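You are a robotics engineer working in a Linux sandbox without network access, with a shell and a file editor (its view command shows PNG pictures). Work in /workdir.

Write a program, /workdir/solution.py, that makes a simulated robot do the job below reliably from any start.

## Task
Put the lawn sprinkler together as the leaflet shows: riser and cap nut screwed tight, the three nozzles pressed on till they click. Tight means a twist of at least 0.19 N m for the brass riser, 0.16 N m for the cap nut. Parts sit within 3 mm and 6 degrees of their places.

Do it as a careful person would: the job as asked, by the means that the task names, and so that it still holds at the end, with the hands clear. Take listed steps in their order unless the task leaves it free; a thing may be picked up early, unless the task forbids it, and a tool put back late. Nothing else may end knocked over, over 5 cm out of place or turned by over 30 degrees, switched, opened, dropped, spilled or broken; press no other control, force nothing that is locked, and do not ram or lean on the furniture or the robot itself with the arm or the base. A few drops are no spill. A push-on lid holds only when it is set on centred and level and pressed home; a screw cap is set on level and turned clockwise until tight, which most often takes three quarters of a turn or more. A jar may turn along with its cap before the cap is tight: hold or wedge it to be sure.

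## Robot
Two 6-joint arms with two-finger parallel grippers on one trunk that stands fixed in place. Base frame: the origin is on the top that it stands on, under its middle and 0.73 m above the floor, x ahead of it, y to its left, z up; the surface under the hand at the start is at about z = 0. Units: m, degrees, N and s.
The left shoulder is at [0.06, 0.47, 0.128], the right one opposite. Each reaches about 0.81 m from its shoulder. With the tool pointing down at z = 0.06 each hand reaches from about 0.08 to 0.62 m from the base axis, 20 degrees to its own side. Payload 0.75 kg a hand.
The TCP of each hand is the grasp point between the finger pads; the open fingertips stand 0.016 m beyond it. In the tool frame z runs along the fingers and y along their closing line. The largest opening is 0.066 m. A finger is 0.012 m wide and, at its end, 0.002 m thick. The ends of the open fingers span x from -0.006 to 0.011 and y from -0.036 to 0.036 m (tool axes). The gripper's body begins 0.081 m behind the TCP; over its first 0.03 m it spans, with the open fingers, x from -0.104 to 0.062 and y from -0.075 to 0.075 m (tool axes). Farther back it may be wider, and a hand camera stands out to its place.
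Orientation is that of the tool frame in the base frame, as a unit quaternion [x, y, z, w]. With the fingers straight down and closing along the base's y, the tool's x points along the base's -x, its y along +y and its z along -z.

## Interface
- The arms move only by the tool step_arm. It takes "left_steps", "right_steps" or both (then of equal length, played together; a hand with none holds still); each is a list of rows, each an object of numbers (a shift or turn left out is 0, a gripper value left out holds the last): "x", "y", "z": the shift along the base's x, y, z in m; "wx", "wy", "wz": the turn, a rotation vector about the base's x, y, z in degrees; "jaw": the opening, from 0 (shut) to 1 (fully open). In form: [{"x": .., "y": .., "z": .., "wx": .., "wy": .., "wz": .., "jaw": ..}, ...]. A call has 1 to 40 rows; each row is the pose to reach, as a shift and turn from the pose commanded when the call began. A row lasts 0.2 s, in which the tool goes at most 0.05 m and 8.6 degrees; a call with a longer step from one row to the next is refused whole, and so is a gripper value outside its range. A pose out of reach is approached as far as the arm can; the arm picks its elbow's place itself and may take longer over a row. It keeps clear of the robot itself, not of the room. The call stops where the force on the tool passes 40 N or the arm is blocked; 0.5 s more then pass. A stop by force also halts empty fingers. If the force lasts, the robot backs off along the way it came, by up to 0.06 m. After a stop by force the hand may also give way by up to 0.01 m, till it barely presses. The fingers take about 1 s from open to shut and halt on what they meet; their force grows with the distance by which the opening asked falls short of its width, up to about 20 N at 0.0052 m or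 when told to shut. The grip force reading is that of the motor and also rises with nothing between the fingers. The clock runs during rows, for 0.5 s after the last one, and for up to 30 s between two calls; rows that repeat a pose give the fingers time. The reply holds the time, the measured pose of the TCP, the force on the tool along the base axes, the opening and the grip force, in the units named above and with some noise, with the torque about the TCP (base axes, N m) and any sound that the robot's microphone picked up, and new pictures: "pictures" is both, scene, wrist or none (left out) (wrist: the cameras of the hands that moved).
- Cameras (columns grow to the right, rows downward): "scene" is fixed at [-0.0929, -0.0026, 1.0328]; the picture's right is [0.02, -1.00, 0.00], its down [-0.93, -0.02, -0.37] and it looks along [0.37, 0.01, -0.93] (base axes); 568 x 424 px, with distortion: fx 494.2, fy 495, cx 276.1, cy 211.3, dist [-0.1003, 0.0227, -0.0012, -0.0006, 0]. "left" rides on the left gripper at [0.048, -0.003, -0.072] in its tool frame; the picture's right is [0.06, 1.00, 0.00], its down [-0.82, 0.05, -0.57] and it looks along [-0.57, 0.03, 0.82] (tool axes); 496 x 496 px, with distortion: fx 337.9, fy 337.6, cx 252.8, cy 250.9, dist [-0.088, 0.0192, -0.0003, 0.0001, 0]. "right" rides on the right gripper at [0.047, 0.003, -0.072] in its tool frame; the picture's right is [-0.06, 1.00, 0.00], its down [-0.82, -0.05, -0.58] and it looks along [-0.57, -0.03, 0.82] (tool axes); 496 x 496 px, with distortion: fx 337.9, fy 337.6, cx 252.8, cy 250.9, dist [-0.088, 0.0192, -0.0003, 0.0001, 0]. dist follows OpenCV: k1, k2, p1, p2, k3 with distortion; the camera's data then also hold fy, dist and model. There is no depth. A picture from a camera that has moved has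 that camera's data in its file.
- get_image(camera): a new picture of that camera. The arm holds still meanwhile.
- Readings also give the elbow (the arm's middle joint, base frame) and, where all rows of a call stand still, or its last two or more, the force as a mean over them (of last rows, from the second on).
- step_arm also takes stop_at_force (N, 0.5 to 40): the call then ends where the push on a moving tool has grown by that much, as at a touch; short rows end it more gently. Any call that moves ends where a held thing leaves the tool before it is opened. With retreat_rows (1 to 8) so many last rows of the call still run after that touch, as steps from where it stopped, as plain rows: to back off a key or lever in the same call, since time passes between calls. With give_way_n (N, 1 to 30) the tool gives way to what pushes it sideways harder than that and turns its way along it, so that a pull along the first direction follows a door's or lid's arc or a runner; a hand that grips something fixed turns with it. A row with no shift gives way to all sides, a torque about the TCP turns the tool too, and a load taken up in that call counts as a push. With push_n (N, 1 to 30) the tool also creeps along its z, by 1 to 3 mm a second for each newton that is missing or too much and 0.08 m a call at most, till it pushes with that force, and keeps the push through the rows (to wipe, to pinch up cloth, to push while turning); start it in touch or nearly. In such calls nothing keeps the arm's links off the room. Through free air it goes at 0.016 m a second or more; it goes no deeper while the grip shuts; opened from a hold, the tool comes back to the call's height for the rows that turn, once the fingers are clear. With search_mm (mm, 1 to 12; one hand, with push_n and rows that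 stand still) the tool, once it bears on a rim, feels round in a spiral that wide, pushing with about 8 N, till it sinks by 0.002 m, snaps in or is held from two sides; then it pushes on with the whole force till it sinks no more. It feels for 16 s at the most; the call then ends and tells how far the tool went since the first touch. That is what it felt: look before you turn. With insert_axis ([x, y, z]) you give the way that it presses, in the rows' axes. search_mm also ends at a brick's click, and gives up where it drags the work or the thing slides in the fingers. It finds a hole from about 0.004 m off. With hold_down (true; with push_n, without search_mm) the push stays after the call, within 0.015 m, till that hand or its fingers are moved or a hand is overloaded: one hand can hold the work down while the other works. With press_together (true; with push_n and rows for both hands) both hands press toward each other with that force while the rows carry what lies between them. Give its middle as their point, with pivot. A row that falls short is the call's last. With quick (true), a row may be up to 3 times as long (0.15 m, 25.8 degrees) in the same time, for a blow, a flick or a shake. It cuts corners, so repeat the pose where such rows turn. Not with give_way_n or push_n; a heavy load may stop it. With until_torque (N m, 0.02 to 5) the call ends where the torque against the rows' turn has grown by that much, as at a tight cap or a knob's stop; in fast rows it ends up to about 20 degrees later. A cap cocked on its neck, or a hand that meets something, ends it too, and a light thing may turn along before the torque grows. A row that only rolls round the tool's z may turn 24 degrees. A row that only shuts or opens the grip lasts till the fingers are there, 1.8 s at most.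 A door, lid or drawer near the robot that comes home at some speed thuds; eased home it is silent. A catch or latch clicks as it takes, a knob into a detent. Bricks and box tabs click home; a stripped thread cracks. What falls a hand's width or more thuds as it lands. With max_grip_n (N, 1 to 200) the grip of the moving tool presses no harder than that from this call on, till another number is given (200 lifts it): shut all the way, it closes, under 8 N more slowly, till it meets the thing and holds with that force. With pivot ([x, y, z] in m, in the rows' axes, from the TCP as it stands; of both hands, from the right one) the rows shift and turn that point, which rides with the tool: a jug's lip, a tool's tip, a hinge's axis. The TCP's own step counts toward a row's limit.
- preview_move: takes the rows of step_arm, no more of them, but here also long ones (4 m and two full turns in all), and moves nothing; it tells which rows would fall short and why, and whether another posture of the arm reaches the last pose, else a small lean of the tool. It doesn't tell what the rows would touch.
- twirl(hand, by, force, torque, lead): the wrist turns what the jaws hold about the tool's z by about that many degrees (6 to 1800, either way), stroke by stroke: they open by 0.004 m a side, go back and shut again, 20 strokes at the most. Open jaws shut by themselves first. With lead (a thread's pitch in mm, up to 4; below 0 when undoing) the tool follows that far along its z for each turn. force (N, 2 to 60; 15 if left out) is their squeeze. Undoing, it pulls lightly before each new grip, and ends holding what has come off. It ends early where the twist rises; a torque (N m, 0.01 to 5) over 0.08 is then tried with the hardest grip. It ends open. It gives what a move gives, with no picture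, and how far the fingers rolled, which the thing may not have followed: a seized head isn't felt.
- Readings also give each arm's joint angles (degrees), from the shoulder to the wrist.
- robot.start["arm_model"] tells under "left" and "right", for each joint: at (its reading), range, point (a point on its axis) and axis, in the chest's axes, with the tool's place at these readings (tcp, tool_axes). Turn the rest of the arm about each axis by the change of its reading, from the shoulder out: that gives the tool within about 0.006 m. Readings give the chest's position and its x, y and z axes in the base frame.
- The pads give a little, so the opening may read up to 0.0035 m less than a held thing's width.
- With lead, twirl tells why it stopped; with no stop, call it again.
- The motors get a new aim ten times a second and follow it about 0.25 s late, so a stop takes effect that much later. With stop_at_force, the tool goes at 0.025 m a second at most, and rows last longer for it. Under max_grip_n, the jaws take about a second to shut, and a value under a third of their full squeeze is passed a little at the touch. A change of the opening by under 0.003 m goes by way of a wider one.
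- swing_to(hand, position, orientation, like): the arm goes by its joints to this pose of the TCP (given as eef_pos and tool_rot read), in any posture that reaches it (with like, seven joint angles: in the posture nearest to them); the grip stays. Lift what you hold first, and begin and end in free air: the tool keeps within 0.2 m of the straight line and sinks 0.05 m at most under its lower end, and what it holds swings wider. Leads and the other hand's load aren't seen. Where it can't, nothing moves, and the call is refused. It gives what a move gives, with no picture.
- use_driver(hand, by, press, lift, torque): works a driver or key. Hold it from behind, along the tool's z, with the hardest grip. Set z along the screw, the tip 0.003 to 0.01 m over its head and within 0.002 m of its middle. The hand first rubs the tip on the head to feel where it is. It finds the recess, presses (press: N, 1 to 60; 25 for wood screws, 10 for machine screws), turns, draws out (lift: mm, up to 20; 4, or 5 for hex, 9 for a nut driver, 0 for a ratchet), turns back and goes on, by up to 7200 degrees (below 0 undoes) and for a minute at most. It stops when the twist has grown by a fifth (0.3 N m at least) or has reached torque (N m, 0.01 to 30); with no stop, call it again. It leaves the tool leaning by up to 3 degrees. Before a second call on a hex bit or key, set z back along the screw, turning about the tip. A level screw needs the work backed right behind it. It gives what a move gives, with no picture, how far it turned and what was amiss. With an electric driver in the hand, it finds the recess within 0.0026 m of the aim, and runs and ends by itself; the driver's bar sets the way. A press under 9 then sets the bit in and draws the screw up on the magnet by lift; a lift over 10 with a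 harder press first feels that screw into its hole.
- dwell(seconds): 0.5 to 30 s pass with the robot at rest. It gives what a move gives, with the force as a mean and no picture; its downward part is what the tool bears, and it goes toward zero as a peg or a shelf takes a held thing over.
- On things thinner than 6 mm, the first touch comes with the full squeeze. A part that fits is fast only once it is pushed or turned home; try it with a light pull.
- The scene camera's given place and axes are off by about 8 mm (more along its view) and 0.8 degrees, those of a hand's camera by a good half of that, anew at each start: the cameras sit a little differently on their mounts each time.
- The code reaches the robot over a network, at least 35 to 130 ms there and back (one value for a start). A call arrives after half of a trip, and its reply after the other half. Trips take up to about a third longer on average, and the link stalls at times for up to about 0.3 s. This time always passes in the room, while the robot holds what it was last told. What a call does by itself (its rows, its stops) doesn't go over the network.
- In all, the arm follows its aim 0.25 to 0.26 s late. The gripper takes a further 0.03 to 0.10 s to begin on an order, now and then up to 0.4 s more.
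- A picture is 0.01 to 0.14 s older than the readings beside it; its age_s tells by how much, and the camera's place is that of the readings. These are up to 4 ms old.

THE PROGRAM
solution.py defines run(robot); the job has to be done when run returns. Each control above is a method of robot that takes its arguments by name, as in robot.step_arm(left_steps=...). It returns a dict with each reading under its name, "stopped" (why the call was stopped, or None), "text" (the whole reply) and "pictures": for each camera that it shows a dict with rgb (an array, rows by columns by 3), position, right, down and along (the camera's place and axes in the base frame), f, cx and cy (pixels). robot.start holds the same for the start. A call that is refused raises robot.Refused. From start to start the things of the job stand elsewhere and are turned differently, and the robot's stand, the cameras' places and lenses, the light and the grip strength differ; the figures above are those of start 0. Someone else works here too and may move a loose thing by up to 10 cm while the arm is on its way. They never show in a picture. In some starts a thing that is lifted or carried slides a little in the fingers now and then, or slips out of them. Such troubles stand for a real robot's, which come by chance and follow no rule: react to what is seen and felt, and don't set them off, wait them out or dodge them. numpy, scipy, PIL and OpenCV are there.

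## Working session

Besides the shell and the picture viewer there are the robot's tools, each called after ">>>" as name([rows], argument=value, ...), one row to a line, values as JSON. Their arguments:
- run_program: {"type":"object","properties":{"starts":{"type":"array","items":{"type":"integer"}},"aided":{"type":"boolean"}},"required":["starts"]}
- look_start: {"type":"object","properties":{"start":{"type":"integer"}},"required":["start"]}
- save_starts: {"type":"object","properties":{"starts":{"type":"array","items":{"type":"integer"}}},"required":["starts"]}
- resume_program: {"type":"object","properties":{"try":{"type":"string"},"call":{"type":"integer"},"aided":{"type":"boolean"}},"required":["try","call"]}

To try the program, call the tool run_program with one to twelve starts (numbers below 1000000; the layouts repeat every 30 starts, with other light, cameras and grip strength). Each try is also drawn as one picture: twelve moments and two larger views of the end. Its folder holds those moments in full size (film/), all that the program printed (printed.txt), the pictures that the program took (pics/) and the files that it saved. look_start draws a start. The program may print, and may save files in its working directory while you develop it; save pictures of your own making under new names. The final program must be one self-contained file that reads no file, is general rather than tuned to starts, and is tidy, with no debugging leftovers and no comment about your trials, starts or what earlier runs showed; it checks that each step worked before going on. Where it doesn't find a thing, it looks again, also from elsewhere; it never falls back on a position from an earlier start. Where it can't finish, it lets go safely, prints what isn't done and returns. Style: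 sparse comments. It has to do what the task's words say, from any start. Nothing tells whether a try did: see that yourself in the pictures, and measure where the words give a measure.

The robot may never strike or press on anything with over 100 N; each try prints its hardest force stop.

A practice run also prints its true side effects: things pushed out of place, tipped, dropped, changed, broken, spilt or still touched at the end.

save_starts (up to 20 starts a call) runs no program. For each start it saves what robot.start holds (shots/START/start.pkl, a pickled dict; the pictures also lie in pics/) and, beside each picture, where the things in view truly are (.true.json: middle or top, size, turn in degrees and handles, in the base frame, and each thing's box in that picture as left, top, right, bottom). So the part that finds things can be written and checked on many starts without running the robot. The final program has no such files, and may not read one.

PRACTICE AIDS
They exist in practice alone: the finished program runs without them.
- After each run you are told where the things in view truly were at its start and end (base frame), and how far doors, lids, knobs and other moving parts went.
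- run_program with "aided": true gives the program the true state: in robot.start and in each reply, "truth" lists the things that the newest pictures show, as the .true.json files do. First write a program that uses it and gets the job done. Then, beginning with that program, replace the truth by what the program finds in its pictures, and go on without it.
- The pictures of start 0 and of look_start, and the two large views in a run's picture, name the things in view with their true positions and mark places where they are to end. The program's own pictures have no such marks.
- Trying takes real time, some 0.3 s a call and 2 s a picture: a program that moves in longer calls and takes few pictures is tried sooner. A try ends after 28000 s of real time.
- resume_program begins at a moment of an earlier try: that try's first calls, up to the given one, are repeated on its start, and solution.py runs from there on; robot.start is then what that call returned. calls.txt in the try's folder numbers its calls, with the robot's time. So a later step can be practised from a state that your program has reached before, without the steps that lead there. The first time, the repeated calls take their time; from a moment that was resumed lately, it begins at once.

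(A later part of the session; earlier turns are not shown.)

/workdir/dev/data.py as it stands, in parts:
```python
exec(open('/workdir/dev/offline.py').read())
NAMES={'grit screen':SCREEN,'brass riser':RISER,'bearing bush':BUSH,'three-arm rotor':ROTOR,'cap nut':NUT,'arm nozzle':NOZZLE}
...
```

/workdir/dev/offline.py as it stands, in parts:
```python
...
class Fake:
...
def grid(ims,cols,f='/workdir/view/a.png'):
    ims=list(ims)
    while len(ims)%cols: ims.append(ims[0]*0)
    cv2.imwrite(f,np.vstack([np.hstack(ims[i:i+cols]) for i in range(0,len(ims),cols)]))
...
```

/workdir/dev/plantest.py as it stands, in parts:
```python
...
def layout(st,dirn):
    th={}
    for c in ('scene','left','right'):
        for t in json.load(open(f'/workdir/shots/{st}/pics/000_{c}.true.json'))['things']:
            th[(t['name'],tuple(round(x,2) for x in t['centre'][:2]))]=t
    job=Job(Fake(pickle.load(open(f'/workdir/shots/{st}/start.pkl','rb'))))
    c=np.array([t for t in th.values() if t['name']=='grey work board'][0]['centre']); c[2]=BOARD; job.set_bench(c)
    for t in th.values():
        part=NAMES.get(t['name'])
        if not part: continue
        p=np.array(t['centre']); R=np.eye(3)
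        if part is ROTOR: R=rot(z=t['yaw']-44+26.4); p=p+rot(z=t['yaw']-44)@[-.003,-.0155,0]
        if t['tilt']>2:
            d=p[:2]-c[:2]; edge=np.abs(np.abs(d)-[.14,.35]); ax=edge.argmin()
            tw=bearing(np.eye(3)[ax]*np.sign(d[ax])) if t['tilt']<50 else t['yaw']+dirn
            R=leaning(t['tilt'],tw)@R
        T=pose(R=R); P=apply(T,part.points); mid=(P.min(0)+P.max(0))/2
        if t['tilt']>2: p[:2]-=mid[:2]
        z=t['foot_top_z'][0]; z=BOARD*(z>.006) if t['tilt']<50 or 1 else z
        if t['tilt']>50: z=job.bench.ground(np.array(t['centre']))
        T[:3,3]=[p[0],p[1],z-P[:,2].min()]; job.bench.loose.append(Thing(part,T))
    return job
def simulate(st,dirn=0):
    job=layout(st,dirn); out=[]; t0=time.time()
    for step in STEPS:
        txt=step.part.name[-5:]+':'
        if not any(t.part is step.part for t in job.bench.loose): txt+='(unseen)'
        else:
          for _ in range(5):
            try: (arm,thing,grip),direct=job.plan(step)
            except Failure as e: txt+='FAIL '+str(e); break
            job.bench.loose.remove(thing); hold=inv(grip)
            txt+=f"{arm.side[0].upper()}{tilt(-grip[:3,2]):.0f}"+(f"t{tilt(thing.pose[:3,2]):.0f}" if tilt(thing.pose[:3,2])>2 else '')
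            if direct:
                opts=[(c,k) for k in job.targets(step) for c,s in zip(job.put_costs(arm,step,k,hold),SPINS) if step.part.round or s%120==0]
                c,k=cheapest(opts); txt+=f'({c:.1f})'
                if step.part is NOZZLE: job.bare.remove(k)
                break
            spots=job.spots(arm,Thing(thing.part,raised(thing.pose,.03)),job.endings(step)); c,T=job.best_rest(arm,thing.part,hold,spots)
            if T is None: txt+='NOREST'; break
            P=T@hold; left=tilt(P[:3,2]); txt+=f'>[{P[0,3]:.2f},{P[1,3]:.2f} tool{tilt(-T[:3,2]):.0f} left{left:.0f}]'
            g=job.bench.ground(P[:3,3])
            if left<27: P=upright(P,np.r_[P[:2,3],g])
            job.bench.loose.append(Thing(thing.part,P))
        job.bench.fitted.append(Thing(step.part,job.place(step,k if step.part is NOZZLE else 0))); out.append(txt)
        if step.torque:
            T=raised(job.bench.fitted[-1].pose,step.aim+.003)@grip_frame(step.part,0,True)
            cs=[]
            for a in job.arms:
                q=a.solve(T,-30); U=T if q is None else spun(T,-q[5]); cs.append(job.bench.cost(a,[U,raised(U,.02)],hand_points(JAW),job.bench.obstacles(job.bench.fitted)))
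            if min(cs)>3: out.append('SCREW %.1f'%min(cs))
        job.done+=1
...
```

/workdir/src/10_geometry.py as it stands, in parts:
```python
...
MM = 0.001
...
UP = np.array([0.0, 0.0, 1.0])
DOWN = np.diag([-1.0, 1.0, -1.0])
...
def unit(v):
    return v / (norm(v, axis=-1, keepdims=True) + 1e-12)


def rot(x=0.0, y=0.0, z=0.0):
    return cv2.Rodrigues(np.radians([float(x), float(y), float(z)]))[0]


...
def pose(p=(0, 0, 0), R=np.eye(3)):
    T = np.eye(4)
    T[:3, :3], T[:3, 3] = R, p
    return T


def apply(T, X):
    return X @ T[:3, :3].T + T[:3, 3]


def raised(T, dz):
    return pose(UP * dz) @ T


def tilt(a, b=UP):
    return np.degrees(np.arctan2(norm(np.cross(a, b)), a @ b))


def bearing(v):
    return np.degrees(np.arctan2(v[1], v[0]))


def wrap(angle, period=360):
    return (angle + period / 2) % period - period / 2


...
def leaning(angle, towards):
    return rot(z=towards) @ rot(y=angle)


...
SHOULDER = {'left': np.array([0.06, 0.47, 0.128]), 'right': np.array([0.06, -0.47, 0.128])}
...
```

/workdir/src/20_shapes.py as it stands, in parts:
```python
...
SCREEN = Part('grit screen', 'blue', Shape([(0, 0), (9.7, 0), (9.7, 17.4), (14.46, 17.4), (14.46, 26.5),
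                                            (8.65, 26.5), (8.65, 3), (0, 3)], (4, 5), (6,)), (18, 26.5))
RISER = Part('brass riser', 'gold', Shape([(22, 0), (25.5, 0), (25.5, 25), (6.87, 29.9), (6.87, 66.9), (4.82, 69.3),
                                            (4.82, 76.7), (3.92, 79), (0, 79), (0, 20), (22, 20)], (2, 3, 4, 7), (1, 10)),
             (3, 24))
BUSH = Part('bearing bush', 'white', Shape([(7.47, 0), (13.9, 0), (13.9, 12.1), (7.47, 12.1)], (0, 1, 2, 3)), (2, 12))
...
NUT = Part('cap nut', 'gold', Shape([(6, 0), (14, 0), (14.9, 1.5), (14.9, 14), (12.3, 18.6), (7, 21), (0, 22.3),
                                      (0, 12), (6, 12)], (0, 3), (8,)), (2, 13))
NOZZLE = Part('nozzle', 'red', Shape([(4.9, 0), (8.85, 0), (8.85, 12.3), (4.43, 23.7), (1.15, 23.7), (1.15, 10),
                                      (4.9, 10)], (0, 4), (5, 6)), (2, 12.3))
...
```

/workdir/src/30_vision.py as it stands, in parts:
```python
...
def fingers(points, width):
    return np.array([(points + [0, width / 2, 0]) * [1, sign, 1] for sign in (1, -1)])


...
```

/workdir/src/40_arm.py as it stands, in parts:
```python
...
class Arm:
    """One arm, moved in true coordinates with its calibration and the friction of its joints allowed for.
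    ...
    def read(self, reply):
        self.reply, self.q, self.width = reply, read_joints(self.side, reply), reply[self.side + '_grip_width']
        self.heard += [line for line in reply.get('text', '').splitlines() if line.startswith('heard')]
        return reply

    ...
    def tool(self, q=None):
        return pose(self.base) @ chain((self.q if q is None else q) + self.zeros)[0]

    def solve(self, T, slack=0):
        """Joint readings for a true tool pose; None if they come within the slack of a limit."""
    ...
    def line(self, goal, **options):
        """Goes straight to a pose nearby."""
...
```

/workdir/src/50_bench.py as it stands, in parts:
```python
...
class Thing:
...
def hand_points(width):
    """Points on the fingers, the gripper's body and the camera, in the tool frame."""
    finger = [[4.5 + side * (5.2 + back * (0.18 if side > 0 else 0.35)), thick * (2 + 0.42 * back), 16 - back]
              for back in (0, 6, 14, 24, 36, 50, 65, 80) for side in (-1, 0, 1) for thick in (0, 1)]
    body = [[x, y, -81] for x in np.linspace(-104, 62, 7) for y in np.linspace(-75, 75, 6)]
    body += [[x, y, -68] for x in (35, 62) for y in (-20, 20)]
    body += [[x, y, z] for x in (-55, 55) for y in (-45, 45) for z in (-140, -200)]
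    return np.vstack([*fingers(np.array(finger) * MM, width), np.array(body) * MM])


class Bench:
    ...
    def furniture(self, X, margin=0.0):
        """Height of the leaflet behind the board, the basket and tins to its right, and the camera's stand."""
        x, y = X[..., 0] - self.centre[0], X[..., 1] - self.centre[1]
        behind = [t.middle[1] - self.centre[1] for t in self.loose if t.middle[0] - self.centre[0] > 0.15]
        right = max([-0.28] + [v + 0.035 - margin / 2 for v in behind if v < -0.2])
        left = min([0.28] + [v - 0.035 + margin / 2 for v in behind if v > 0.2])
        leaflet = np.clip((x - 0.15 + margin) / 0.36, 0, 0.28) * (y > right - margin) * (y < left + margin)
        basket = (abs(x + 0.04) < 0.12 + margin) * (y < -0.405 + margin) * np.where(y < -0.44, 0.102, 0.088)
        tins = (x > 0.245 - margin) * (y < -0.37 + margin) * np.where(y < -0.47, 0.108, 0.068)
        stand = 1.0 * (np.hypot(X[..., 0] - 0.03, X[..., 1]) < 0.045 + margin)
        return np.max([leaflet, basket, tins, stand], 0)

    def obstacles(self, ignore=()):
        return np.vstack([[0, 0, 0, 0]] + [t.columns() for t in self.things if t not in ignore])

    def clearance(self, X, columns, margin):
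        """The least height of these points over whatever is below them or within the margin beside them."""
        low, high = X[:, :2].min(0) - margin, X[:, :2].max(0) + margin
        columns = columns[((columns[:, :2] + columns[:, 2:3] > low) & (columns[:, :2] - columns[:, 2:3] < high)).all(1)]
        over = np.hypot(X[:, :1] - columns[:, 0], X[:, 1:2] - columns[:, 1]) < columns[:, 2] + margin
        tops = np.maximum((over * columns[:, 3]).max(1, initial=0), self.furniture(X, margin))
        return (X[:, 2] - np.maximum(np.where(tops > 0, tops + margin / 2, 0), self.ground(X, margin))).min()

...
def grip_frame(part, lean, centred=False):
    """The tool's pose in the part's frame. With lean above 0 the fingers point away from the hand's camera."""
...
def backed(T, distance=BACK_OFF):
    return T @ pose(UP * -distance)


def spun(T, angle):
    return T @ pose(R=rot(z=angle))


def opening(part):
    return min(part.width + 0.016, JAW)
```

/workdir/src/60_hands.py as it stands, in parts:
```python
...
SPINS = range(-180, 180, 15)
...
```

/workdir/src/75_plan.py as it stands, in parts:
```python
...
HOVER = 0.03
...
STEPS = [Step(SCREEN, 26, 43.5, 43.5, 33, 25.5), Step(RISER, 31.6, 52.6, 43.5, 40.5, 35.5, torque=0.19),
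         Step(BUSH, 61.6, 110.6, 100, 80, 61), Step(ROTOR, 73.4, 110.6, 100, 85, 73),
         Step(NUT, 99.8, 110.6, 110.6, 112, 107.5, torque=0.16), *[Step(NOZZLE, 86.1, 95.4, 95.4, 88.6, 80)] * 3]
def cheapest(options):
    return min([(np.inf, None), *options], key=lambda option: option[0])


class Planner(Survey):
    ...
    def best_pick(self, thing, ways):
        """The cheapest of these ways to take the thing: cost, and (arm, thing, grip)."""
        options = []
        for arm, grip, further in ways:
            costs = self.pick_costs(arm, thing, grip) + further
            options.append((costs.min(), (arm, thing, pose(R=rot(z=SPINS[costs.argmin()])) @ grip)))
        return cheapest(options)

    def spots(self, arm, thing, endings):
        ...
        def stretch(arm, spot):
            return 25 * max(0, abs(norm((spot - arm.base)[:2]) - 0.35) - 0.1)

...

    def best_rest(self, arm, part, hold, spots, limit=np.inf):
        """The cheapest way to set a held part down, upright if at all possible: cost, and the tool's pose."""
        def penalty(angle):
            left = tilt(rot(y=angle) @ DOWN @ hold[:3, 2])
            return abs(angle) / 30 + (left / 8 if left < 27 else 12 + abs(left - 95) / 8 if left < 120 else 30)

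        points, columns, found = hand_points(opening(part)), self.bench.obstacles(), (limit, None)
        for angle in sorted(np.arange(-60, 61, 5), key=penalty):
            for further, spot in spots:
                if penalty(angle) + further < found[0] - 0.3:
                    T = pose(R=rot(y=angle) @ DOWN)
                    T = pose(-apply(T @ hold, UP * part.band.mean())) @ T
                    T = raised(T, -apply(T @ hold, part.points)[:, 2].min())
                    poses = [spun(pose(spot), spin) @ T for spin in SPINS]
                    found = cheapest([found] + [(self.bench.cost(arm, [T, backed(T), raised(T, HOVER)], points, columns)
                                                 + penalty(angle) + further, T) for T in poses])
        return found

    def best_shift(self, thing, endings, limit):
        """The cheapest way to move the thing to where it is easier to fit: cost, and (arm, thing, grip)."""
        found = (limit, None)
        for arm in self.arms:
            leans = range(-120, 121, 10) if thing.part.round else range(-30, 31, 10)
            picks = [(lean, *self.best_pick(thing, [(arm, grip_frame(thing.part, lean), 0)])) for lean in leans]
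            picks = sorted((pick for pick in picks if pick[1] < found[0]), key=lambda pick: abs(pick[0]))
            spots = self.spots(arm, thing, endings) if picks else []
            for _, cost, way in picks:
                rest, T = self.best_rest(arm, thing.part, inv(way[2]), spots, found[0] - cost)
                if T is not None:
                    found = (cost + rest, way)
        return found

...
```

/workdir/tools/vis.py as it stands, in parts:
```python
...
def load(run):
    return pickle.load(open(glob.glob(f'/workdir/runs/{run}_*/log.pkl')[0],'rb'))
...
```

```bash
cd /workdir; python3 - <<'E'
p='/workdir/src/75_plan.py'; s=open(p).read()
old=s[s.index("    def best_rest("):s.index("    def best_shift(")]
new='''    def best_rest(self, arm, part, hold, spots, limit=np.inf):
        """The cheapest way to set a held part down: cost, and the tool's pose.

        A part that cannot be stood up yet is laid with its top towards the arm, for a better grip next time.
        """
        def left(angle):
            return tilt(rot(y=angle) @ DOWN @ hold[:3, 2])

        def penalty(angle):
            return abs(angle) / 30 + (left(angle) / 8 if left(angle) < 27 else 15 + abs(left(angle) - 100) / 6)

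        points, columns, found = hand_points(opening(part)), self.bench.obstacles(), (limit, None)
        for angle in sorted(np.arange(-60, 61, 5), key=penalty):
            resting = pose(R=rot(y=angle) @ DOWN)
            resting = pose(-apply(resting @ hold, UP * part.band.mean())) @ resting
            resting = raised(resting, -apply(resting @ hold, part.points)[:, 2].min())
            for further, spot in spots:
                for spin in SPINS:
                    T = spun(pose(spot), spin) @ resting
                    away = abs(wrap(bearing((T @ hold)[:3, 2]) - bearing(arm.base - spot)))
                    cost = further + penalty(angle) + (left(angle) >= 27) * away / 15
                    if cost < found[0] - 0.3:
                        cost += self.bench.cost(arm, [T, backed(T), raised(T, HOVER)], points, columns)
                        found = cheapest([found, (cost, T)])
        return found

'''
s=s.replace(old,new); open(p,'w').write(s)
p='/workdir/dev/plantest.py'; s=open(p).read()
s=s.replace("""c=np.array([t for t in th.values() if t['name']=='grey work board'][0]['centre']);""","""c=np.array(([t['centre'] for t in th.values() if t['name']=='grey work board']+[np.array(t['centre'])-[.019,0,0] for t in th.values() if t['name']=='sprinkler foot'])[0]);""")
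s=s.replace("""            job.bench.loose.append(Thing(thing.part,P))""","""            else:
                P=pose(P[:3,3],leaning({NOZZLE:112,RISER:111,NUT:87,SCREEN:75,BUSH:90}[thing.part],bearing(P[:3,2]))); P=raised(P,g-apply(P,thing.part.points)[:,2].min())
            job.bench.loose.append(Thing(thing.part,P))""")
open(p,'w').write(s)
E
export OMP_NUM_THREADS=1; (timeout 550 python3 dev/plantest.py $(seq 6 2 29) 14 3 3:90 3:180 3:270 > /tmp/p0.txt 2>&1 &); timeout 550 python3 dev/plantest.py 5 5:90 5:180 5:270 11 11:180 13 13:90 13:180 23 23:90 23:180 1:90 1:180 1:270 > /tmp/p1.txt 2>&1; sleep 20; cat /tmp/p0.txt /tmp/p1.txt | sed 's/creen.*riser/riser/' | cut -c1-330; python3 - <<'E'
import json
for st in (1,14,4):
    th={}
    for c in ('scene','left','right'):
        for t in json.load(open(f'/workdir/shots/{st}/pics/000_{c}.true.json'))['things']:
            th[(t['name'],tuple(round(x,2) for x in t['centre'][:2]))]=t
    for t in th.values():
        if t['name'] in('washing basket',) or t.get('tilt'): print(st,t)
E
```

```text
Traceback (most recent call last):
  File "/workdir/dev/plantest.py", line 61, in <module>
    st,_,d=a.partition(':'); simulate(int(st),int(d or 0))
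                             ~~~~~~~~^^^^^^^^^^^^^^^^^^^^^
  File "/workdir/dev/plantest.py", line 27, in simulate
    job=layout(st,dirn); out=[]; t0=time.time()
  File "/workdir/dev/plantest.py", line 10, in layout
    c=np.array(([t['centre'] for t in th.values() if t['name']=='grey work board']+[np.array(t['centre'])-[.019,0,0] for t in th.values() if t['name']=='sprinkler foot'])[0]); c[2]=BOARD; job.set_bench(c)
               ~~~~~~~~~~~~~~~~~~~~~~~~~~~~~~~~~~~~~~~~~~~~~~~~~~~~~~~~~~~~~~~~~~~~~~~~~~~~~~~~~~~~~~~~~~~~~~~~~~~~~~~~~~~~~~~~~~~~~~~~~~~~~~~~~~~~~~~~~~~~~~~~~~~~~~~~~~~^^^
IndexError: list index out of range
5 y0.03 riser:R10(2.0)  bush:R20(0.0) rotor:L0(0.6) p nut:R20(0.0) ozzle:R0(2.0) ozzle:R30(2.0) ozzle:R120t112>[0.15,-0.19 tool20 left100]R100t112>[0.15,-0.13 tool0 left100]R100t112>[0.15,-0.13 tool0 left100]R100t112>[0.15,-0.13 tool0 left100]R100t112>[0.15,-0.13 tool0 left100] 21s
5 y0.03 riser:R10(2.0)  bush:R20(0.0) rotor:L0(0.6) p nut:R20(0.0) ozzle:R0(2.0) ozzle:R30(2.0) ozzle:R110t112>[0.15,-0.19 tool10 left100]R100t112>[0.15,-0.13 tool0 left100]R100t112>[0.15,-0.13 tool0 left100]R100t112>[0.15,-0.13 tool0 left100]R100t112>[0.15,-0.13 tool0 left100] 20s
5 y0.03 riser:R10(2.0)  bush:R20(0.0) rotor:L0(0.6) p nut:R20(0.0) ozzle:R0(2.0) ozzle:R30(2.0) ozzle:R70t112>[0.15,-0.20 tool55 left15]L30(2.0) 13s
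5 y0.03 riser:R10(2.0)  bush:R20(0.0) rotor:L0(0.6) p nut:R20(0.0) ozzle:R0(2.0) ozzle:R30(2.0) ozzle:R110t112>[0.19,-0.20 tool10 left100]R100t112>[0.17,-0.16 tool0 left100]R100t112>[0.15,-0.13 tool0 left100]R100t112>[0.15,-0.13 tool0 left100]R100t112>[0.15,-0.13 tool0 left100] 21s
11 y-0.02 riser:R0(2.0)  bush:R0(1.0) rotor:L20(0.2) p nut:R10(0.0) ozzle:R0(2.0) ozzle:R20(2.0) ozzle:R80t112>[0.46,-0.26 tool20 left100]R90t112>[0.42,-0.26 tool10 left100]R100t112>[0.40,-0.29 tool0 left100]R100t112>[0.40,-0.29 tool0 left100]R100t112>[0.40,-0.29 tool0 left100] 16s
11 y-0.02 riser:R0(2.0)  bush:R0(1.0) rotor:L20(0.2) p nut:R10(0.0) ozzle:R0(2.0) ozzle:R20(2.0) ozzle:FAIL the fingers cannot get at the nozzle 3s
13 y-0.02 riser:L120t111>[0.17,0.06 tool20 left100]L80t111>[0.18,0.07 tool55 left25]R0(2.0)  bush:R0(1.0) rotor:L20(0.3) p nut:R20(0.0) ozzle:R0(2.0) ozzle:R20(2.0) ozzle:R0>[0.43,-0.29 tool0 left0]R20(2.0) 15s
13 y-0.02 riser:R70t111>[0.15,-0.11 tool55 left15]R0(2.0)  bush:R0(1.0) rotor:L20(0.3) p nut:R20(0.0) ozzle:R0(2.0) ozzle:R20(2.0) ozzle:R0>[0.43,-0.29 tool0 left0]R20(2.0) 7s
13 y-0.02 riser:R50t111>[0.17,-0.08 tool40 left10]R0(2.0)  bush:R0(1.0) rotor:L20(0.3) p nut:R20(0.0) ozzle:R0(2.0) ozzle:R20(2.0) ozzle:R0>[0.43,-0.29 tool0 left0]R20(2.0) 9s
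23 y0.03 riser:R10(2.0)  bush:L0(0.3) rotor:L0(0.6) p nut:R90t87>[0.42,-0.26 tool10 left100]R70t87>[0.39,-0.23 tool45 left25]R20(0.0) ozzle:R0(2.0) ozzle:R0>[0.17,0.04 tool0 left0]L0(2.0) ozzle:R80t112>[0.17,-0.14 tool55 left25]L20(2.0) 29s
23 y0.03 riser:R10(2.0)  bush:L0(0.3) rotor:L0(0.6) p nut:R100t87>[0.42,-0.26 tool0 left100]R70t87>[0.39,-0.23 tool45 left25]R20(0.0) ozzle:R0(2.0) ozzle:R0>[0.17,0.01 tool0 left0]L0(2.0) ozzle:R60t112>[0.17,-0.08 tool35 left25]L10(2.7) 28s
23 y0.03 riser:R10(2.0)  bush:L0(0.3) rotor:L0(0.6) p nut:R60t87>[0.39,-0.23 tool40 left20]R20(0.0) ozzle:R0(2.0) ozzle:R0>[0.17,0.04 tool0 left0]L0(2.0) ozzle:R80t112>[0.17,-0.14 tool55 left25]L20(2.0) 22s
1 y0.03 riser:R10(2.0)  bush:L0(0.3) rotor:L0(0.6) p nut:R20(0.0) ozzle:R0(2.0) ozzle:R30(2.0) ozzle:FAIL the fingers cannot get at the nozzle 5s
1 y0.03 riser:R10(2.0)  bush:L0(0.3) rotor:L0(0.6) p nut:R20(0.0) ozzle:R0(2.0) ozzle:R30(2.0) ozzle:FAIL the fingers cannot get at the nozzle 5s
1 y0.03 riser:R10(2.0)  bush:L0(0.3) rotor:L0(0.6) p nut:R20(0.0) ozzle:R0(2.0) ozzle:R30(2.0) ozzle:FAIL the fingers cannot get at the nozzle 5s
1 {'name': 'arm nozzle', 'centre': [0.541, -0.223, 0.009], 'size': [0.018, 0.018, 0.024], 'yaw': 87.0, 'tilt': 90, 'foot_top_z': [-0.003, 0.021], 'box': [165, 304, 179, 322]}
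14 {'name': 'arm nozzle', 'centre': [0.182, -0.096, 0.012], 'size': [0.018, 0.018, 0.024], 'yaw': 128.0, 'tilt': 180, 'foot_top_z': [0.0, 0.024]}
14 {'name': 'washing basket', 'centre': [0.325, -0.43, 0.043], 'size': [0.3, 0.23, 0.085], 'yaw': -90.0, 'tilt': 0, 'foot_top_z': [0.0, 0.085], 'box': [-10, -9, 114, 270]}
4 {'name': 'bearing bush', 'centre': [0.452, -0.229, 0.013], 'size': [0.028, 0.027, 0.012], 'yaw': 148.0, 'tilt': 37, 'foot_top_z': [-0.003, 0.029], 'box': [63, 191, 88, 211]}
4 {'name': 'washing basket', 'centre': [0.325, -0.43, 0.043], 'size': [0.3, 0.23, 0.085], 'yaw': -90.0, 'tilt': 0, 'foot_top_z': [0.0, 0.085], 'box': [-10, 116, 24, 220]}
```

```bash
cd /workdir; cat > /tmp/d.py <<'E'
__name__='x'
exec(open('/workdir/dev/plantest.py').read())
for st in range(30):
    L=[t for c in ('scene','left','right') for t in json.load(open(f'/workdir/shots/{st}/pics/000_{c}.true.json'))['things']]
    b=[t['centre'][1] for t in L if t['name'] in('grey work board','sprinkler foot')]+[t['centre'][1]+.56 for t in L if t['name']=='washing basket']; l=[t for t in L if t['name']=='leaflet']
    far={(t['name'][-6:],round(t['centre'][0],3),round(t['centre'][1]-b[0],3),t['tilt']) for t in L if t['name'] in NAMES and (t['centre'][0]>.49 or t['centre'][1]-b[0]<-.375)} if b else None
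    print(st,b[:1],l and b and (l[0]['centre'][0],round(l[0]['centre'][1]-b[0],3),l[0]['yaw']),far)
for st,d in ((1,0),(1,90),(11,180)):
    job=layout(st,d); t=[t for t in job.bench.loose if tilt(t.pose[:3,2])>50][0]; arm=job.arms[1]; print(st,t.pose[:3,3],t.pose[:3,2])
    for lean in (60,70,80,90,100,110,120,-70,-90,-110):
        grip=grip_frame(NOZZLE,lean); out=[]
        for spin in SPINS:
            T=spun(t.pose,spin)@grip
            if tilt(-T[:3,2])<62 and abs(T[2,1])<.45:
                P=[T,backed(T,.02),backed(T),raised(T,.03)]; X=np.vstack([apply(U,hand_points(.034)) for U in P])
                out.append((spin,[arm.solve(U,2) is not None for U in P].count(True),round(float(job.bench.clearance(X,job.bench.obstacles([t]),.003))*1e3)))
        print('  ',lean,out)
E
python3 /tmp/d.py
```

```text
0 [0.03] (0.621, 0.014, -91.0) {('nozzle', 0.409, -0.377, 0)}
1 [0.03] (0.615, 0.0, -90.0) {('nozzle', 0.541, -0.253, 90)}
2 [-0.02] (0.633, 0.001, -90.0) {('nozzle', 0.492, -0.24, 0), ('nozzle', 0.359, -0.376, 0)}
3 [0.03] (0.625, 0.033, -89.0) {(' riser', 0.492, -0.449, 111)}
4 [0.13] (0.625, -0.017, -88.0) set()
5 [0.03] (0.615, 0.0, -90.0) set()
6 [0.030000000000000027] [] set()
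7 [-0.07] (0.629, 0.017, -90.0) set()
8 [0.13] (0.629, -0.04, -91.0) set()
9 [0.13] (0.63, 0.005, -89.0) {('ap nut', 0.502, -0.263, 0), ('g bush', 0.555, -0.325, 0)}
10 [0.13] (0.626, 0.001, -89.0) {('ap nut', 0.426, -0.379, 0)}
11 [-0.02] (0.626, -0.014, -91.0) {('nozzle', 0.56, -0.336, 112), ('nozzle', 0.415, -0.378, 0)}
12 [0.03] (0.63, 0.03, -90.0) set()
13 [-0.02] (0.623, 0.07, -91.0) set()
14 [0.13] (0.615, 0.0, -90.0) set()
15 [0.13] (0.628, -0.024, -90.0) {('g bush', 0.381, -0.378, 0)}
16 [-0.07] (0.619, 0.0, -91.0) {(' riser', 0.534, -0.282, 0), ('g bush', 0.35, -0.379, 0)}
17 [-0.02] (0.615, 0.0, -90.0) {('nozzle', 0.493, -0.249, 0)}
18 [-0.07] (0.622, -0.016, -92.0) {('g bush', 0.57, -0.289, 0)}
19 [0.08] (0.615, 0.0, -90.0) {('nozzle', 0.539, -0.235, 0)}
20 [0.13] (0.618, 0.005, -90.0) {('screen', 0.518, -0.265, 0), ('nozzle', 0.335, -0.386, 112)}
21 [0.03] (0.615, 0.0, -90.0) set()
22 [0.03] (0.622, -0.009, -91.0) set()
23 [0.03] (0.627, 0.032, -89.0) {('ap nut', 0.486, -0.417, 87)}
24 [-0.02] [] set()
25 [0.03] (0.615, 0.0, -90.0) set()
26 [0.03] (0.623, -0.021, -89.0) {(' riser', 0.386, -0.377, 17)}
27 [0.03] (0.626, 0.023, -91.0) set()
28 [0.03] (0.621, 0.007, -92.0) {('screen', 0.504, -0.318, 0)}
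29 [0.03] (0.625, 0.004, -89.0) set()
1 [ 0.541 -0.235  0.009] [0.052 0.999 0.   ]
   60 [(-15, 4, -228), (0, 0, -247), (15, 0, -267)]
   70 [(-15, 4, -191), (0, 3, -223), (15, 0, -244)]
   80 [(-15, 4, -151), (0, 4, -200), (15, 0, -222)]
   90 [(-15, 4, -115), (0, 4, -180), (15, 1, -203)]
   100 [(-15, 4, -91), (0, 4, -172), (15, 4, -195)]
   110 [(-15, 4, -68), (0, 4, -158), (15, 4, -181)]
   120 [(-15, 4, -36), (0, 4, -138), (15, 4, -162)]
   -70 [(-180, 4, -205), (-165, 0, -227), (165, 4, -154)]
   -90 [(-180, 4, -180), (-165, 3, -203), (165, 4, -108)]
   -110 [(-180, 4, -11), (-165, 4, -32), (165, 4, -2)]
1 [ 0.553 -0.223  0.009] [-0.999  0.052  0.   ]
   60 [(-15, 4, -2), (0, 4, -38), (15, 4, -69)]
   70 [(-15, 4, -29), (0, 4, -54), (15, 4, -80)]
   80 [(-15, 4, -86), (0, 4, -106), (15, 4, -132)]
   90 [(-15, 4, -144), (0, 4, -164), (15, 4, -189)]
   100 [(-15, 4, -175), (0, 4, -192), (15, 0, -214)]
   110 [(-15, 3, -188), (0, 0, -205), (15, 0, -227)]
   120 [(-15, 0, -204), (0, 0, -221), (15, 0, -242)]
   -70 [(-180, 4, -149), (-165, 4, -172), (165, 4, -133)]
   -90 [(-180, 4, -180), (-165, 4, -203), (165, 4, -164)]
   -110 [(-180, 0, -223), (-165, 0, -244), (165, 1, -205)]
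11 [ 0.555 -0.363  0.013] [ 0.608  0.7   -0.375]
   60 [(-15, 0, -306), (0, 0, -300), (15, 0, -312)]
   70 [(-15, 0, -281), (0, 0, -276), (15, 0, -288)]
   80 [(-15, 3, -256), (0, 0, -251), (15, 0, -264)]
   90 [(-15, 4, -233), (0, 3, -226), (15, 0, -233)]
   100 [(-15, 4, -203), (0, 4, -203), (15, 3, -210)]
   110 [(-15, 4, -183), (0, 4, -183), (15, 4, -183)]
   120 [(-15, 4, -158), (0, 4, -164), (15, 4, -165)]
   -70 [(-180, 0, -251), (-165, 0, -248), (165, 0, -248)]
   -90 [(-180, 4, -207), (-165, 0, -217), (165, 4, -217)]
   -110 [(-180, 4, -112), (-165, 4, -106), (165, 4, -85)]
```

>>> look_start(start=1)

```text
time_s: 0.0
left_eef_pos: [0.3269, 0.1334, 0.2483]
left_tool_rot: [0.002, 1.0, 0.005, -0.004]
left_ft_force: [0.2, -0.7, 0.0]
left_ft_torque: [-0.05, 0.0, 0.0]
left_grip_width: 0.0659
left_grip_force: 0.1
left_joint angles: [51.6, 15.2, 0.0, 66.0, 0.0, 99.7, 51.3]
left_elbow: [0.1449, 0.363, 0.402]
right_eef_pos: [0.272, -0.0976, 0.2782]
right_tool_rot: [-0.002, 1.0, -0.007, -0.003]
right_ft_force: [-0.5, 0.6, -0.4]
right_ft_torque: [0.02, 0.01, 0.01]
right_grip_width: 0.0659
right_grip_force: 0.1
right_joint angles: [60.3, 16.5, 0.0, 58.2, 0.0, 106.2, 60.1]
right_elbow: [0.1301, -0.3458, 0.399]
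chest position: [-0.0001, 0.0, 0.128]
chest axes: [[1.0, 0.0, 0.0], [0.0, 1.0, 0.0], [0.0, 0.0, 1.0]]
pictures: runs/022_start1/pics/000_scene.png, runs/022_start1/pics/000_right.png, runs/022_start1/pics/000_left.png
```

```bash
cd /workdir; python3 - <<'E'
import cv2,numpy as np
ims=[cv2.imread(f'shots/{s}/pics/000_scene.png')[0:260,230:568] for s in (1,11,18,19,3,23)]
ims=[cv2.resize(np.uint8((i/255.)**.75*255),None,fx=1.7,fy=1.7,interpolation=cv2.INTER_CUBIC) for i in ims]
cv2.imwrite('view/a.png',np.vstack([np.hstack(ims[:3]),np.hstack(ims[3:])]))
E
```

```text
(no output)
```

View /workdir/view/a.png

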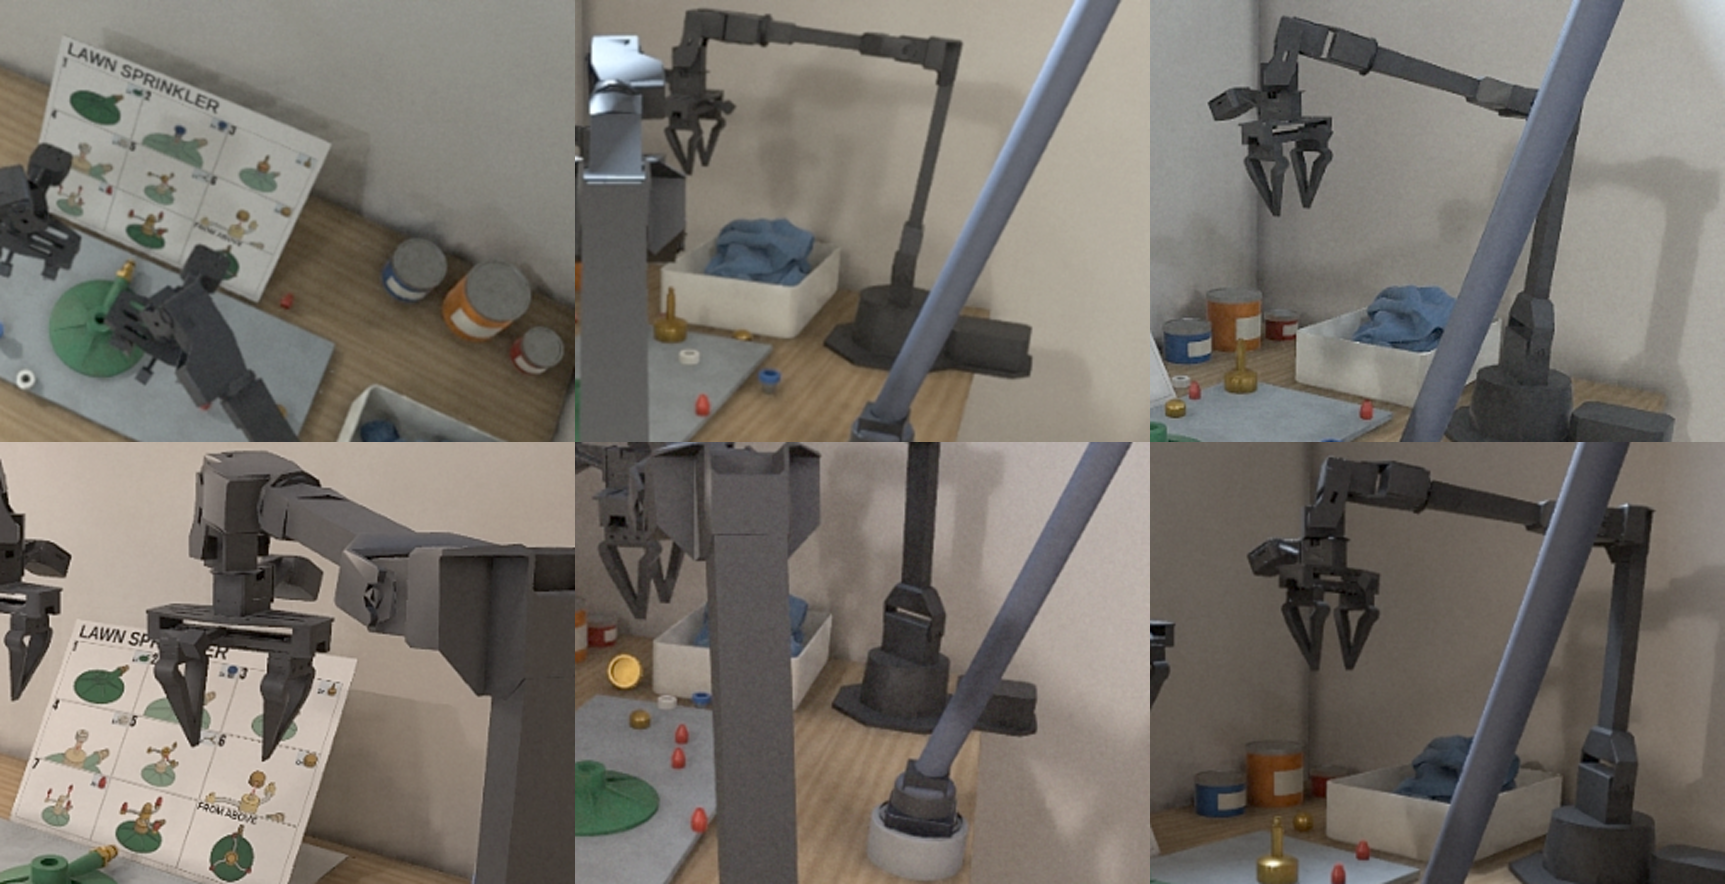

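```bash
cd /workdir; cat > /tmp/h.py <<'E'
exec(open('/workdir/dev/offline.py').read())
def box(x,y,z): return np.array([[a,b,c] for a in x for b in y for c in z])*MM
B=[box((-25,25),(-75,75),(-81,-105)),box((-104,-58),(-23,23),(-103,-148)),box((35,62),(-16,16),(-62,-95))]
items=[]
for st in range(30):
    S=pickle.load(open(f'/workdir/shots/{st}/start.pkl','rb')); p=S['pictures']['scene']
    for side in SHOULDER:
        a=Arm(Fake(S),side); T=a.tool(); C=np.array([p['right'],p['down'],p['along']]); 
        K=np.array([[p['f'],0,p['cx']],[0,p.get('fy',p['f']),p['cy']],[0,0,1]])
        def px(X,C=C,p=p,K=K,T=T): return cv2.projectPoints((apply(T,X)-p['position'])@C.T,np.zeros(3),np.zeros(3),K,np.array(p.get('dist',[0]*5)))[0][:,0]
        uv=px(np.vstack(B)); d=norm(T[:3,3]-p['position']); v=unit(apply(inv(T),np.array(p['position'])))
        if (uv>5).all() and (uv<[560,420]).all(): items.append((d,st,side,p,px,v))
items.sort(key=lambda i:i[0]-.5*abs(i[5][1]))
ims=[]
for d,st,side,p,px,v in items[:8]:
    sc=6; im=cv2.resize(np.uint8((p['rgb'][:,:,::-1]/255.)**.5*255),None,fx=sc,fy=sc,interpolation=cv2.INTER_CUBIC)
    for b,c in zip(B,((0,255,0),(0,0,255),(255,0,0))):
        uv=np.int32((px(b)+.5)*sc)
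        for i in range(8):
            for j in (1,2,4):
                if not i&j: cv2.line(im,tuple(uv[i]),tuple(uv[i|j]),c,1,cv2.LINE_AA)
    for q in px(fingers(np.array([[4.5,1,16]])*MM,.066)[:,0]): cv2.circle(im,tuple(np.int32((q+.5)*sc)),4,(0,255,255),-1)
    c=px(np.array([[-.02,0,-.075]]))[0]*sc; r=int(.13*p['f']/d*sc)
    im=cv2.resize(cv2.getRectSubPix(im,(2*r,2*r),tuple(c)),(420,420),interpolation=cv2.INTER_AREA); cv2.putText(im,f'{st} {side} {v.round(1)}',(3,13),0,.45,(0,255,255)); ims.append(im)
grid(ims,4)
E
python3 /tmp/h.py
```

```text
(no output)
```

View /workdir/view/a.png

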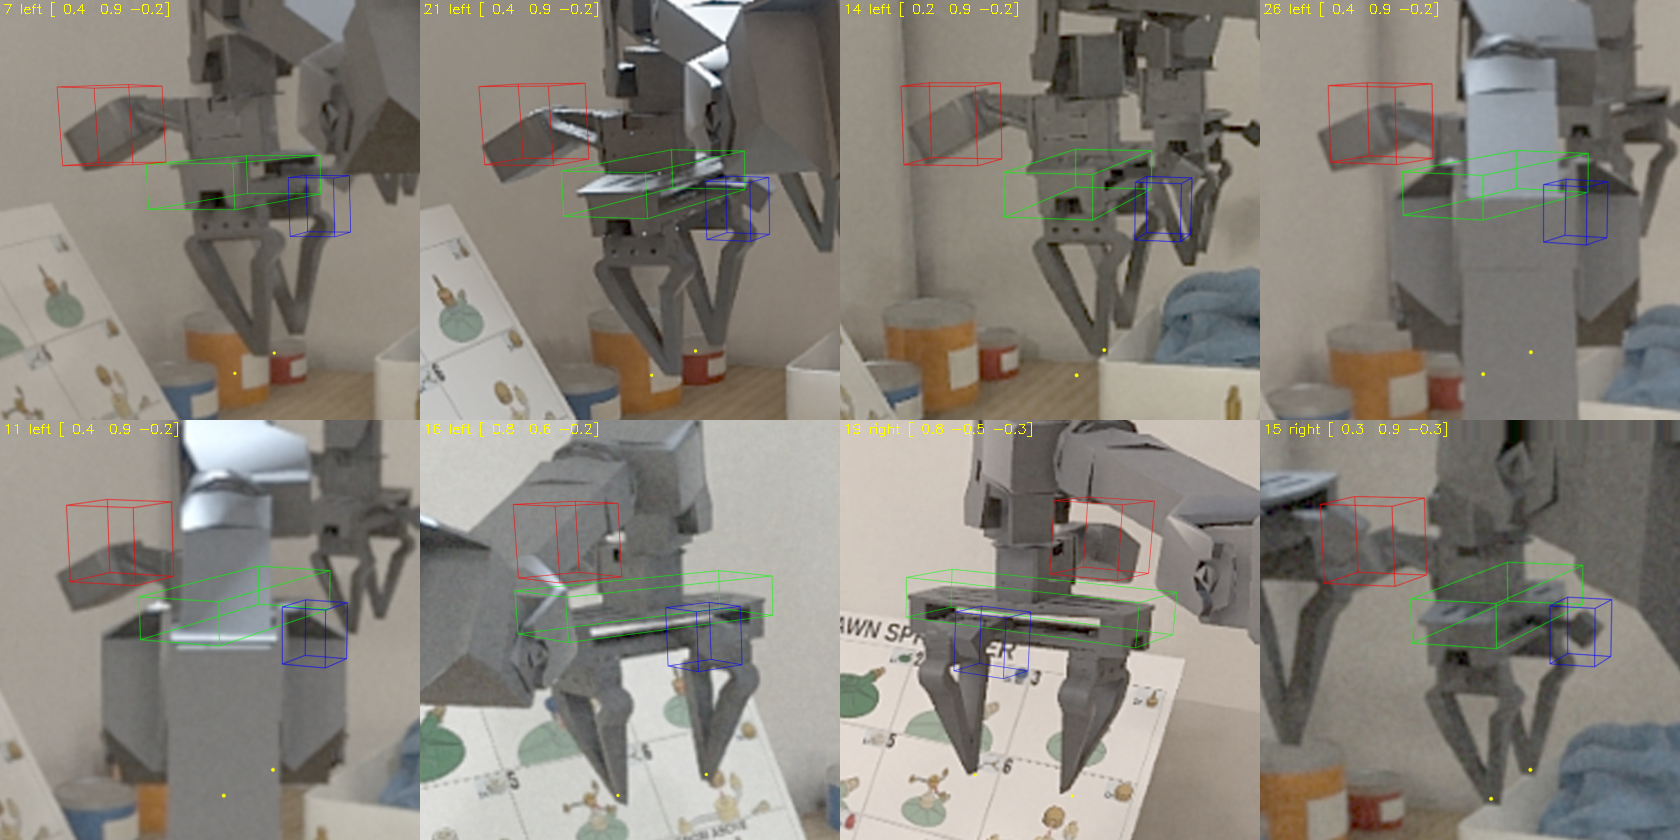

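```bash
cd /workdir; python3 - <<'E'
p='/workdir/src/50_bench.py'; s=open(p).read()
old=s[s.index("    body = [[x, y, -81]"):s.index("    return np.vstack([*fingers(")]
new='''    body = [[x, y, -81] for x in (-25, 0, 23) for y in np.linspace(-75, 75, 7)]
    body += [[x, y, z] for x, z in ((-104, -135), (-104, -104), (-86, -94), (-55, -104)) for y in (-24, 0, 24)]
    body += [[x, y, z] for x, z in ((38, -68), (52, -64), (62, -74)) for y in (-16, 16)]
    body += [[x, y, z] for x in (-38, 38) for y in (-38, 38) for z in (-140, -200)]
'''
s=s.replace(old,new)
s=s.replace('''"""Points on the fingers, the gripper's body and the camera, in the tool frame."""''','''"""Points on the fingers, their rail, the blocks on either side of it and the wrist, in the tool frame."""''')
s=s.replace("right = max([-0.28] + [v + 0.035","right = max([-0.26] + [v + 0.03").replace("left = min([0.28] + [v - 0.035","left = min([0.28] + [v - 0.03")
open(p,'w').write(s)
p='/workdir/src/75_plan.py'; s=open(p).read()
old=s[s.index("    def best_rest("):s.index("    def best_shift(")]
new='''    def best_rest(self, arm, part, hold, spots, limit=np.inf):
        """The cheapest way to set a held part down: cost, and the tool's pose.

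        A part that cannot be stood up yet is laid down so that the next grip can stand it up.
        """
        def left(angle):
            return tilt(rot(y=angle) @ DOWN @ hold[:3, 2])

        def penalty(angle):
            return abs(angle) / 30 + (left(angle) / 8 if left(angle) < 27 else 12 + abs(left(angle) - 100) / 6)

        def regrip(spot, heading):
            lying = pose(spot, leaning(110, heading)) @ pose(UP * -part.band.mean())
            lying = Thing(part, raised(lying, spot[2] - apply(lying, part.points)[:, 2].min()))
            return self.best_pick(lying, [(arm, grip_frame(part, lean), 0) for lean in (-60, 70)])[0]

        points, columns, found = hand_points(opening(part)), self.bench.obstacles(), (limit, None)
        for angle in sorted(np.arange(-60, 61, 5), key=penalty):
            resting = pose(R=rot(y=angle) @ DOWN)
            resting = pose(-apply(resting @ hold, UP * part.band.mean())) @ resting
            resting = raised(resting, -apply(resting @ hold, part.points)[:, 2].min())
            for further, spot in spots:
                for spin in SPINS:
                    T, cost = spun(pose(spot), spin) @ resting, further + penalty(angle)
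                    if cost < found[0] - 0.3:
                        cost += self.bench.cost(arm, [T, backed(T), raised(T, HOVER)], points, columns)
                        if left(angle) >= 27 and cost < found[0]:
                            cost += regrip(spot, bearing((T @ hold)[:3, 2]))
                        found = cheapest([found, (cost, T)])
        return found

'''
s=s.replace(old,new)
s=s.replace("abs(norm((spot - arm.base)[:2]) - 0.35) - 0.1)","abs(norm((spot - arm.base)[:2]) - 0.42) - 0.06)")
open(p,'w').write(s)
p='/workdir/dev/plantest.py'; s=open(p).read()
s=s.replace("""if t['name']=='sprinkler foot'])[0]);""","""if t['name']=='sprinkler foot']+[[.365,t['centre'][1]+.56,0] for t in th.values() if t['name']=='washing basket'])[0]);""")
s=s.replace("""    for step in STEPS:
        txt""","""    for step in STEPS:
        k=0
        txt""")
open(p,'w').write(s)
E
export OMP_NUM_THREADS=1; (timeout 550 python3 dev/plantest.py $(seq 6 2 29) 3 3:90 3:180 3:270 9 19 > /tmp/p0.txt 2>&1 &); timeout 550 python3 dev/plantest.py 5 5:90 11 11:90 11:180 11:270 13  23  1 1:45 1:90 1:180 1:270 > /tmp/p1.txt 2>&1; sleep 30; cat /tmp/p0.txt /tmp/p1.txt | sed 's/ozzle:[LR][0-9]*([0-9.]*)//g; s/ rotor:L[0-9]*(0..)//' | cut -c1-330
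```

```text
6 y0.03 creen:R10(0.0) riser:R10(2.0)  bush:R20(0.0) p nut:R20(0.0)    8s
8 y0.13 creen:R0>[0.17,0.07 tool0 left0]L0(0.0) riser:L10t16(2.0)  bush:R0>[0.17,0.07 tool0 left0]L0(0.0) p nut:R10>[0.17,0.07 tool10 left0]L0(0.0)   ozzle:R20>[0.15,0.01 tool20 left0]L0(2.0) 18s
10 y0.13 creen:R20>[0.15,-0.02 tool20 left0]L0(0.0) riser:R30t27(2.6)  bush:L20(0.0) p nut:R20>[0.15,-0.02 tool20 left0]L0(0.0)   ozzle:R0>[0.17,-0.02 tool0 left0]L0(2.0) 15s
12 y0.03 creen:L10(0.0) riser:R10(2.0)  bush:R20(0.0) p nut:R20(0.0)  ozzle:R0>[0.17,-0.02 tool0 left0]L0(2.0)  11s
14 y0.13 creen:R0>[0.27,-0.02 tool0 left0]L0(0.0) riser:R0>[0.17,0.01 tool0 left0]L0(2.0)  bush:R30>[0.15,-0.02 tool30 left0]L0(0.0) p nut:R0>[0.27,-0.02 tool0 left0]L0(0.0)   ozzle:R120t180>[0.17,0.05 tool15 left105]R70t112>[0.15,-0.05 tool45 left25]L0(2.0) 30s
16 y-0.07 creen:R0(0.0) riser:FAIL the fingers cannot get at the brass riser  bush:R20(0.0) p nut:R0(0.0)    2s
18 y-0.07 creen:R0(0.0) riser:R0(2.0)  bush:R30>[0.39,-0.32 tool30 left0]R0(0.0) p nut:R0(0.0)    4s
20 y0.13 creen:R20>[0.15,0.07 tool20 left0]L0(0.0) riser:L10(2.0)  bush:R0>[0.15,0.07 tool0 left0]L0(0.0) p nut:L0(0.0)   ozzle:FAIL the fingers cannot get at the nozzle 9s
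22 y0.03 creen:R10(0.0) riser:R10(2.0)  bush:L0(0.3) p nut:R20(0.0)   ozzle:R0>[0.17,-0.02 tool0 left0]L0(2.0) 11s
24 y-0.02 creen:R0(0.0) riser:R0(2.0)  bush:R0(1.0) p nut:R10(0.0)    4s
26 y0.03 creen:R10(0.0) riser:R30t17(2.0)  bush:L0(0.3) p nut:R20(0.0)    8s
28 y0.03 creen:R10(0.0) riser:L0(2.0)  bush:R20(0.0) p nut:R20(0.0)    4s
3 y0.03 creen:R10(0.0) riser:R100t111>[0.14,-0.09 tool0 left100]L60t111>[0.17,0.13 tool45 left15]L0(2.0)  bush:R20(0.0) p nut:R20(0.0)    17s
3 y0.03 creen:R10(0.0) riser:R60t111>[0.15,-0.08 tool55 left5]L0(2.0)  bush:R20(0.0) p nut:R20(0.0)    8s
5 y0.03 creen:L0(0.0) riser:R10(2.0)  bush:R20(0.0) p nut:R20(0.0)   ozzle:R120t112>[0.26,-0.17 tool20 left100]R70t112>[0.29,-0.14 tool60 left10]L20(2.0) 10s
5 y0.03 creen:L0(0.0) riser:R10(2.0)  bush:R20(0.0) p nut:R20(0.0)   ozzle:R110t112>[0.26,-0.17 tool10 left100]R70t112>[0.29,-0.14 tool60 left10]L20(2.0) 11s
11 y-0.02 creen:R0(0.0) riser:R0(2.0)  bush:R0(1.0) p nut:R0(1.0)   ozzle:R70t112>[0.41,-0.26 tool50 left20]R20(2.0) 6s
11 y-0.02 creen:R0(0.0) riser:R0(2.0)  bush:R0(1.0) p nut:R0(1.0)   ozzle:R100t112>[0.40,-0.32 tool0 left100]R70t112>[0.39,-0.29 tool50 left20]R20(2.0) 10s
11 y-0.02 creen:R0(0.0) riser:R0(2.0)  bush:R0(1.0) p nut:R0(1.0)   ozzle:R110t112>[0.41,-0.33 tool10 left100]R60t112>[0.39,-0.29 tool50 left10]R20(2.0) 9s
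11 y-0.02 creen:R0(0.0) riser:R0(2.0)  bush:R0(1.0) p nut:R0(1.0)   ozzle:R120t112>[0.41,-0.27 tool20 left100]R60t112>[0.39,-0.29 tool50 left10]R20(2.0) 11s
13 y-0.02 creen:R0(0.0) riser:R110t111>[0.14,-0.11 tool10 left100]R50t111>[0.31,-0.20 tool50 left0]R0(2.0)  bush:R0(1.0) p nut:R0(1.0)   ozzle:R0>[0.43,-0.29 tool0 left0]R20(2.0) 17s
23 y0.03 creen:L0(0.0) riser:R10(2.0)  bush:L0(0.3) p nut:R110t87>[0.41,-0.27 tool10 left100]R50t87>[0.17,0.04 tool35 left15]L0(0.3)  ozzle:R0>[0.17,0.04 tool0 left0]L0(2.0) ozzle:R70t112>[0.17,-0.02 tool45 left25]L10(2.7) 29s
1 y0.03 creen:L0(0.0) riser:R10(2.0)  bush:L0(0.3) p nut:R20(0.0)   ozzle:R120t90>[0.45,-0.24 tool20 left100]R60t112>[0.17,-0.02 tool45 left15]L10(2.7) 12s
1 y0.03 creen:L0(0.0) riser:R10(2.0)  bush:L0(0.3) p nut:R20(0.0)   ozzle:FAIL the fingers cannot get at the nozzle 4s
1 y0.03 creen:L0(0.0) riser:R10(2.0)  bush:L0(0.3) p nut:R20(0.0)   ozzle:FAIL the fingers cannot get at the nozzle 4s
1 y0.03 creen:L0(0.0) riser:R10(2.0)  bush:L0(0.3) p nut:R20(0.0)   ozzle:R40t90>[0.17,-0.02 tool40 left0]L10(2.7) 7s
1 y0.03 creen:L0(0.0) riser:R10(2.0)  bush:L0(0.3) p nut:R20(0.0)   ozzle:FAIL the fingers cannot get at the nozzle 4s
```

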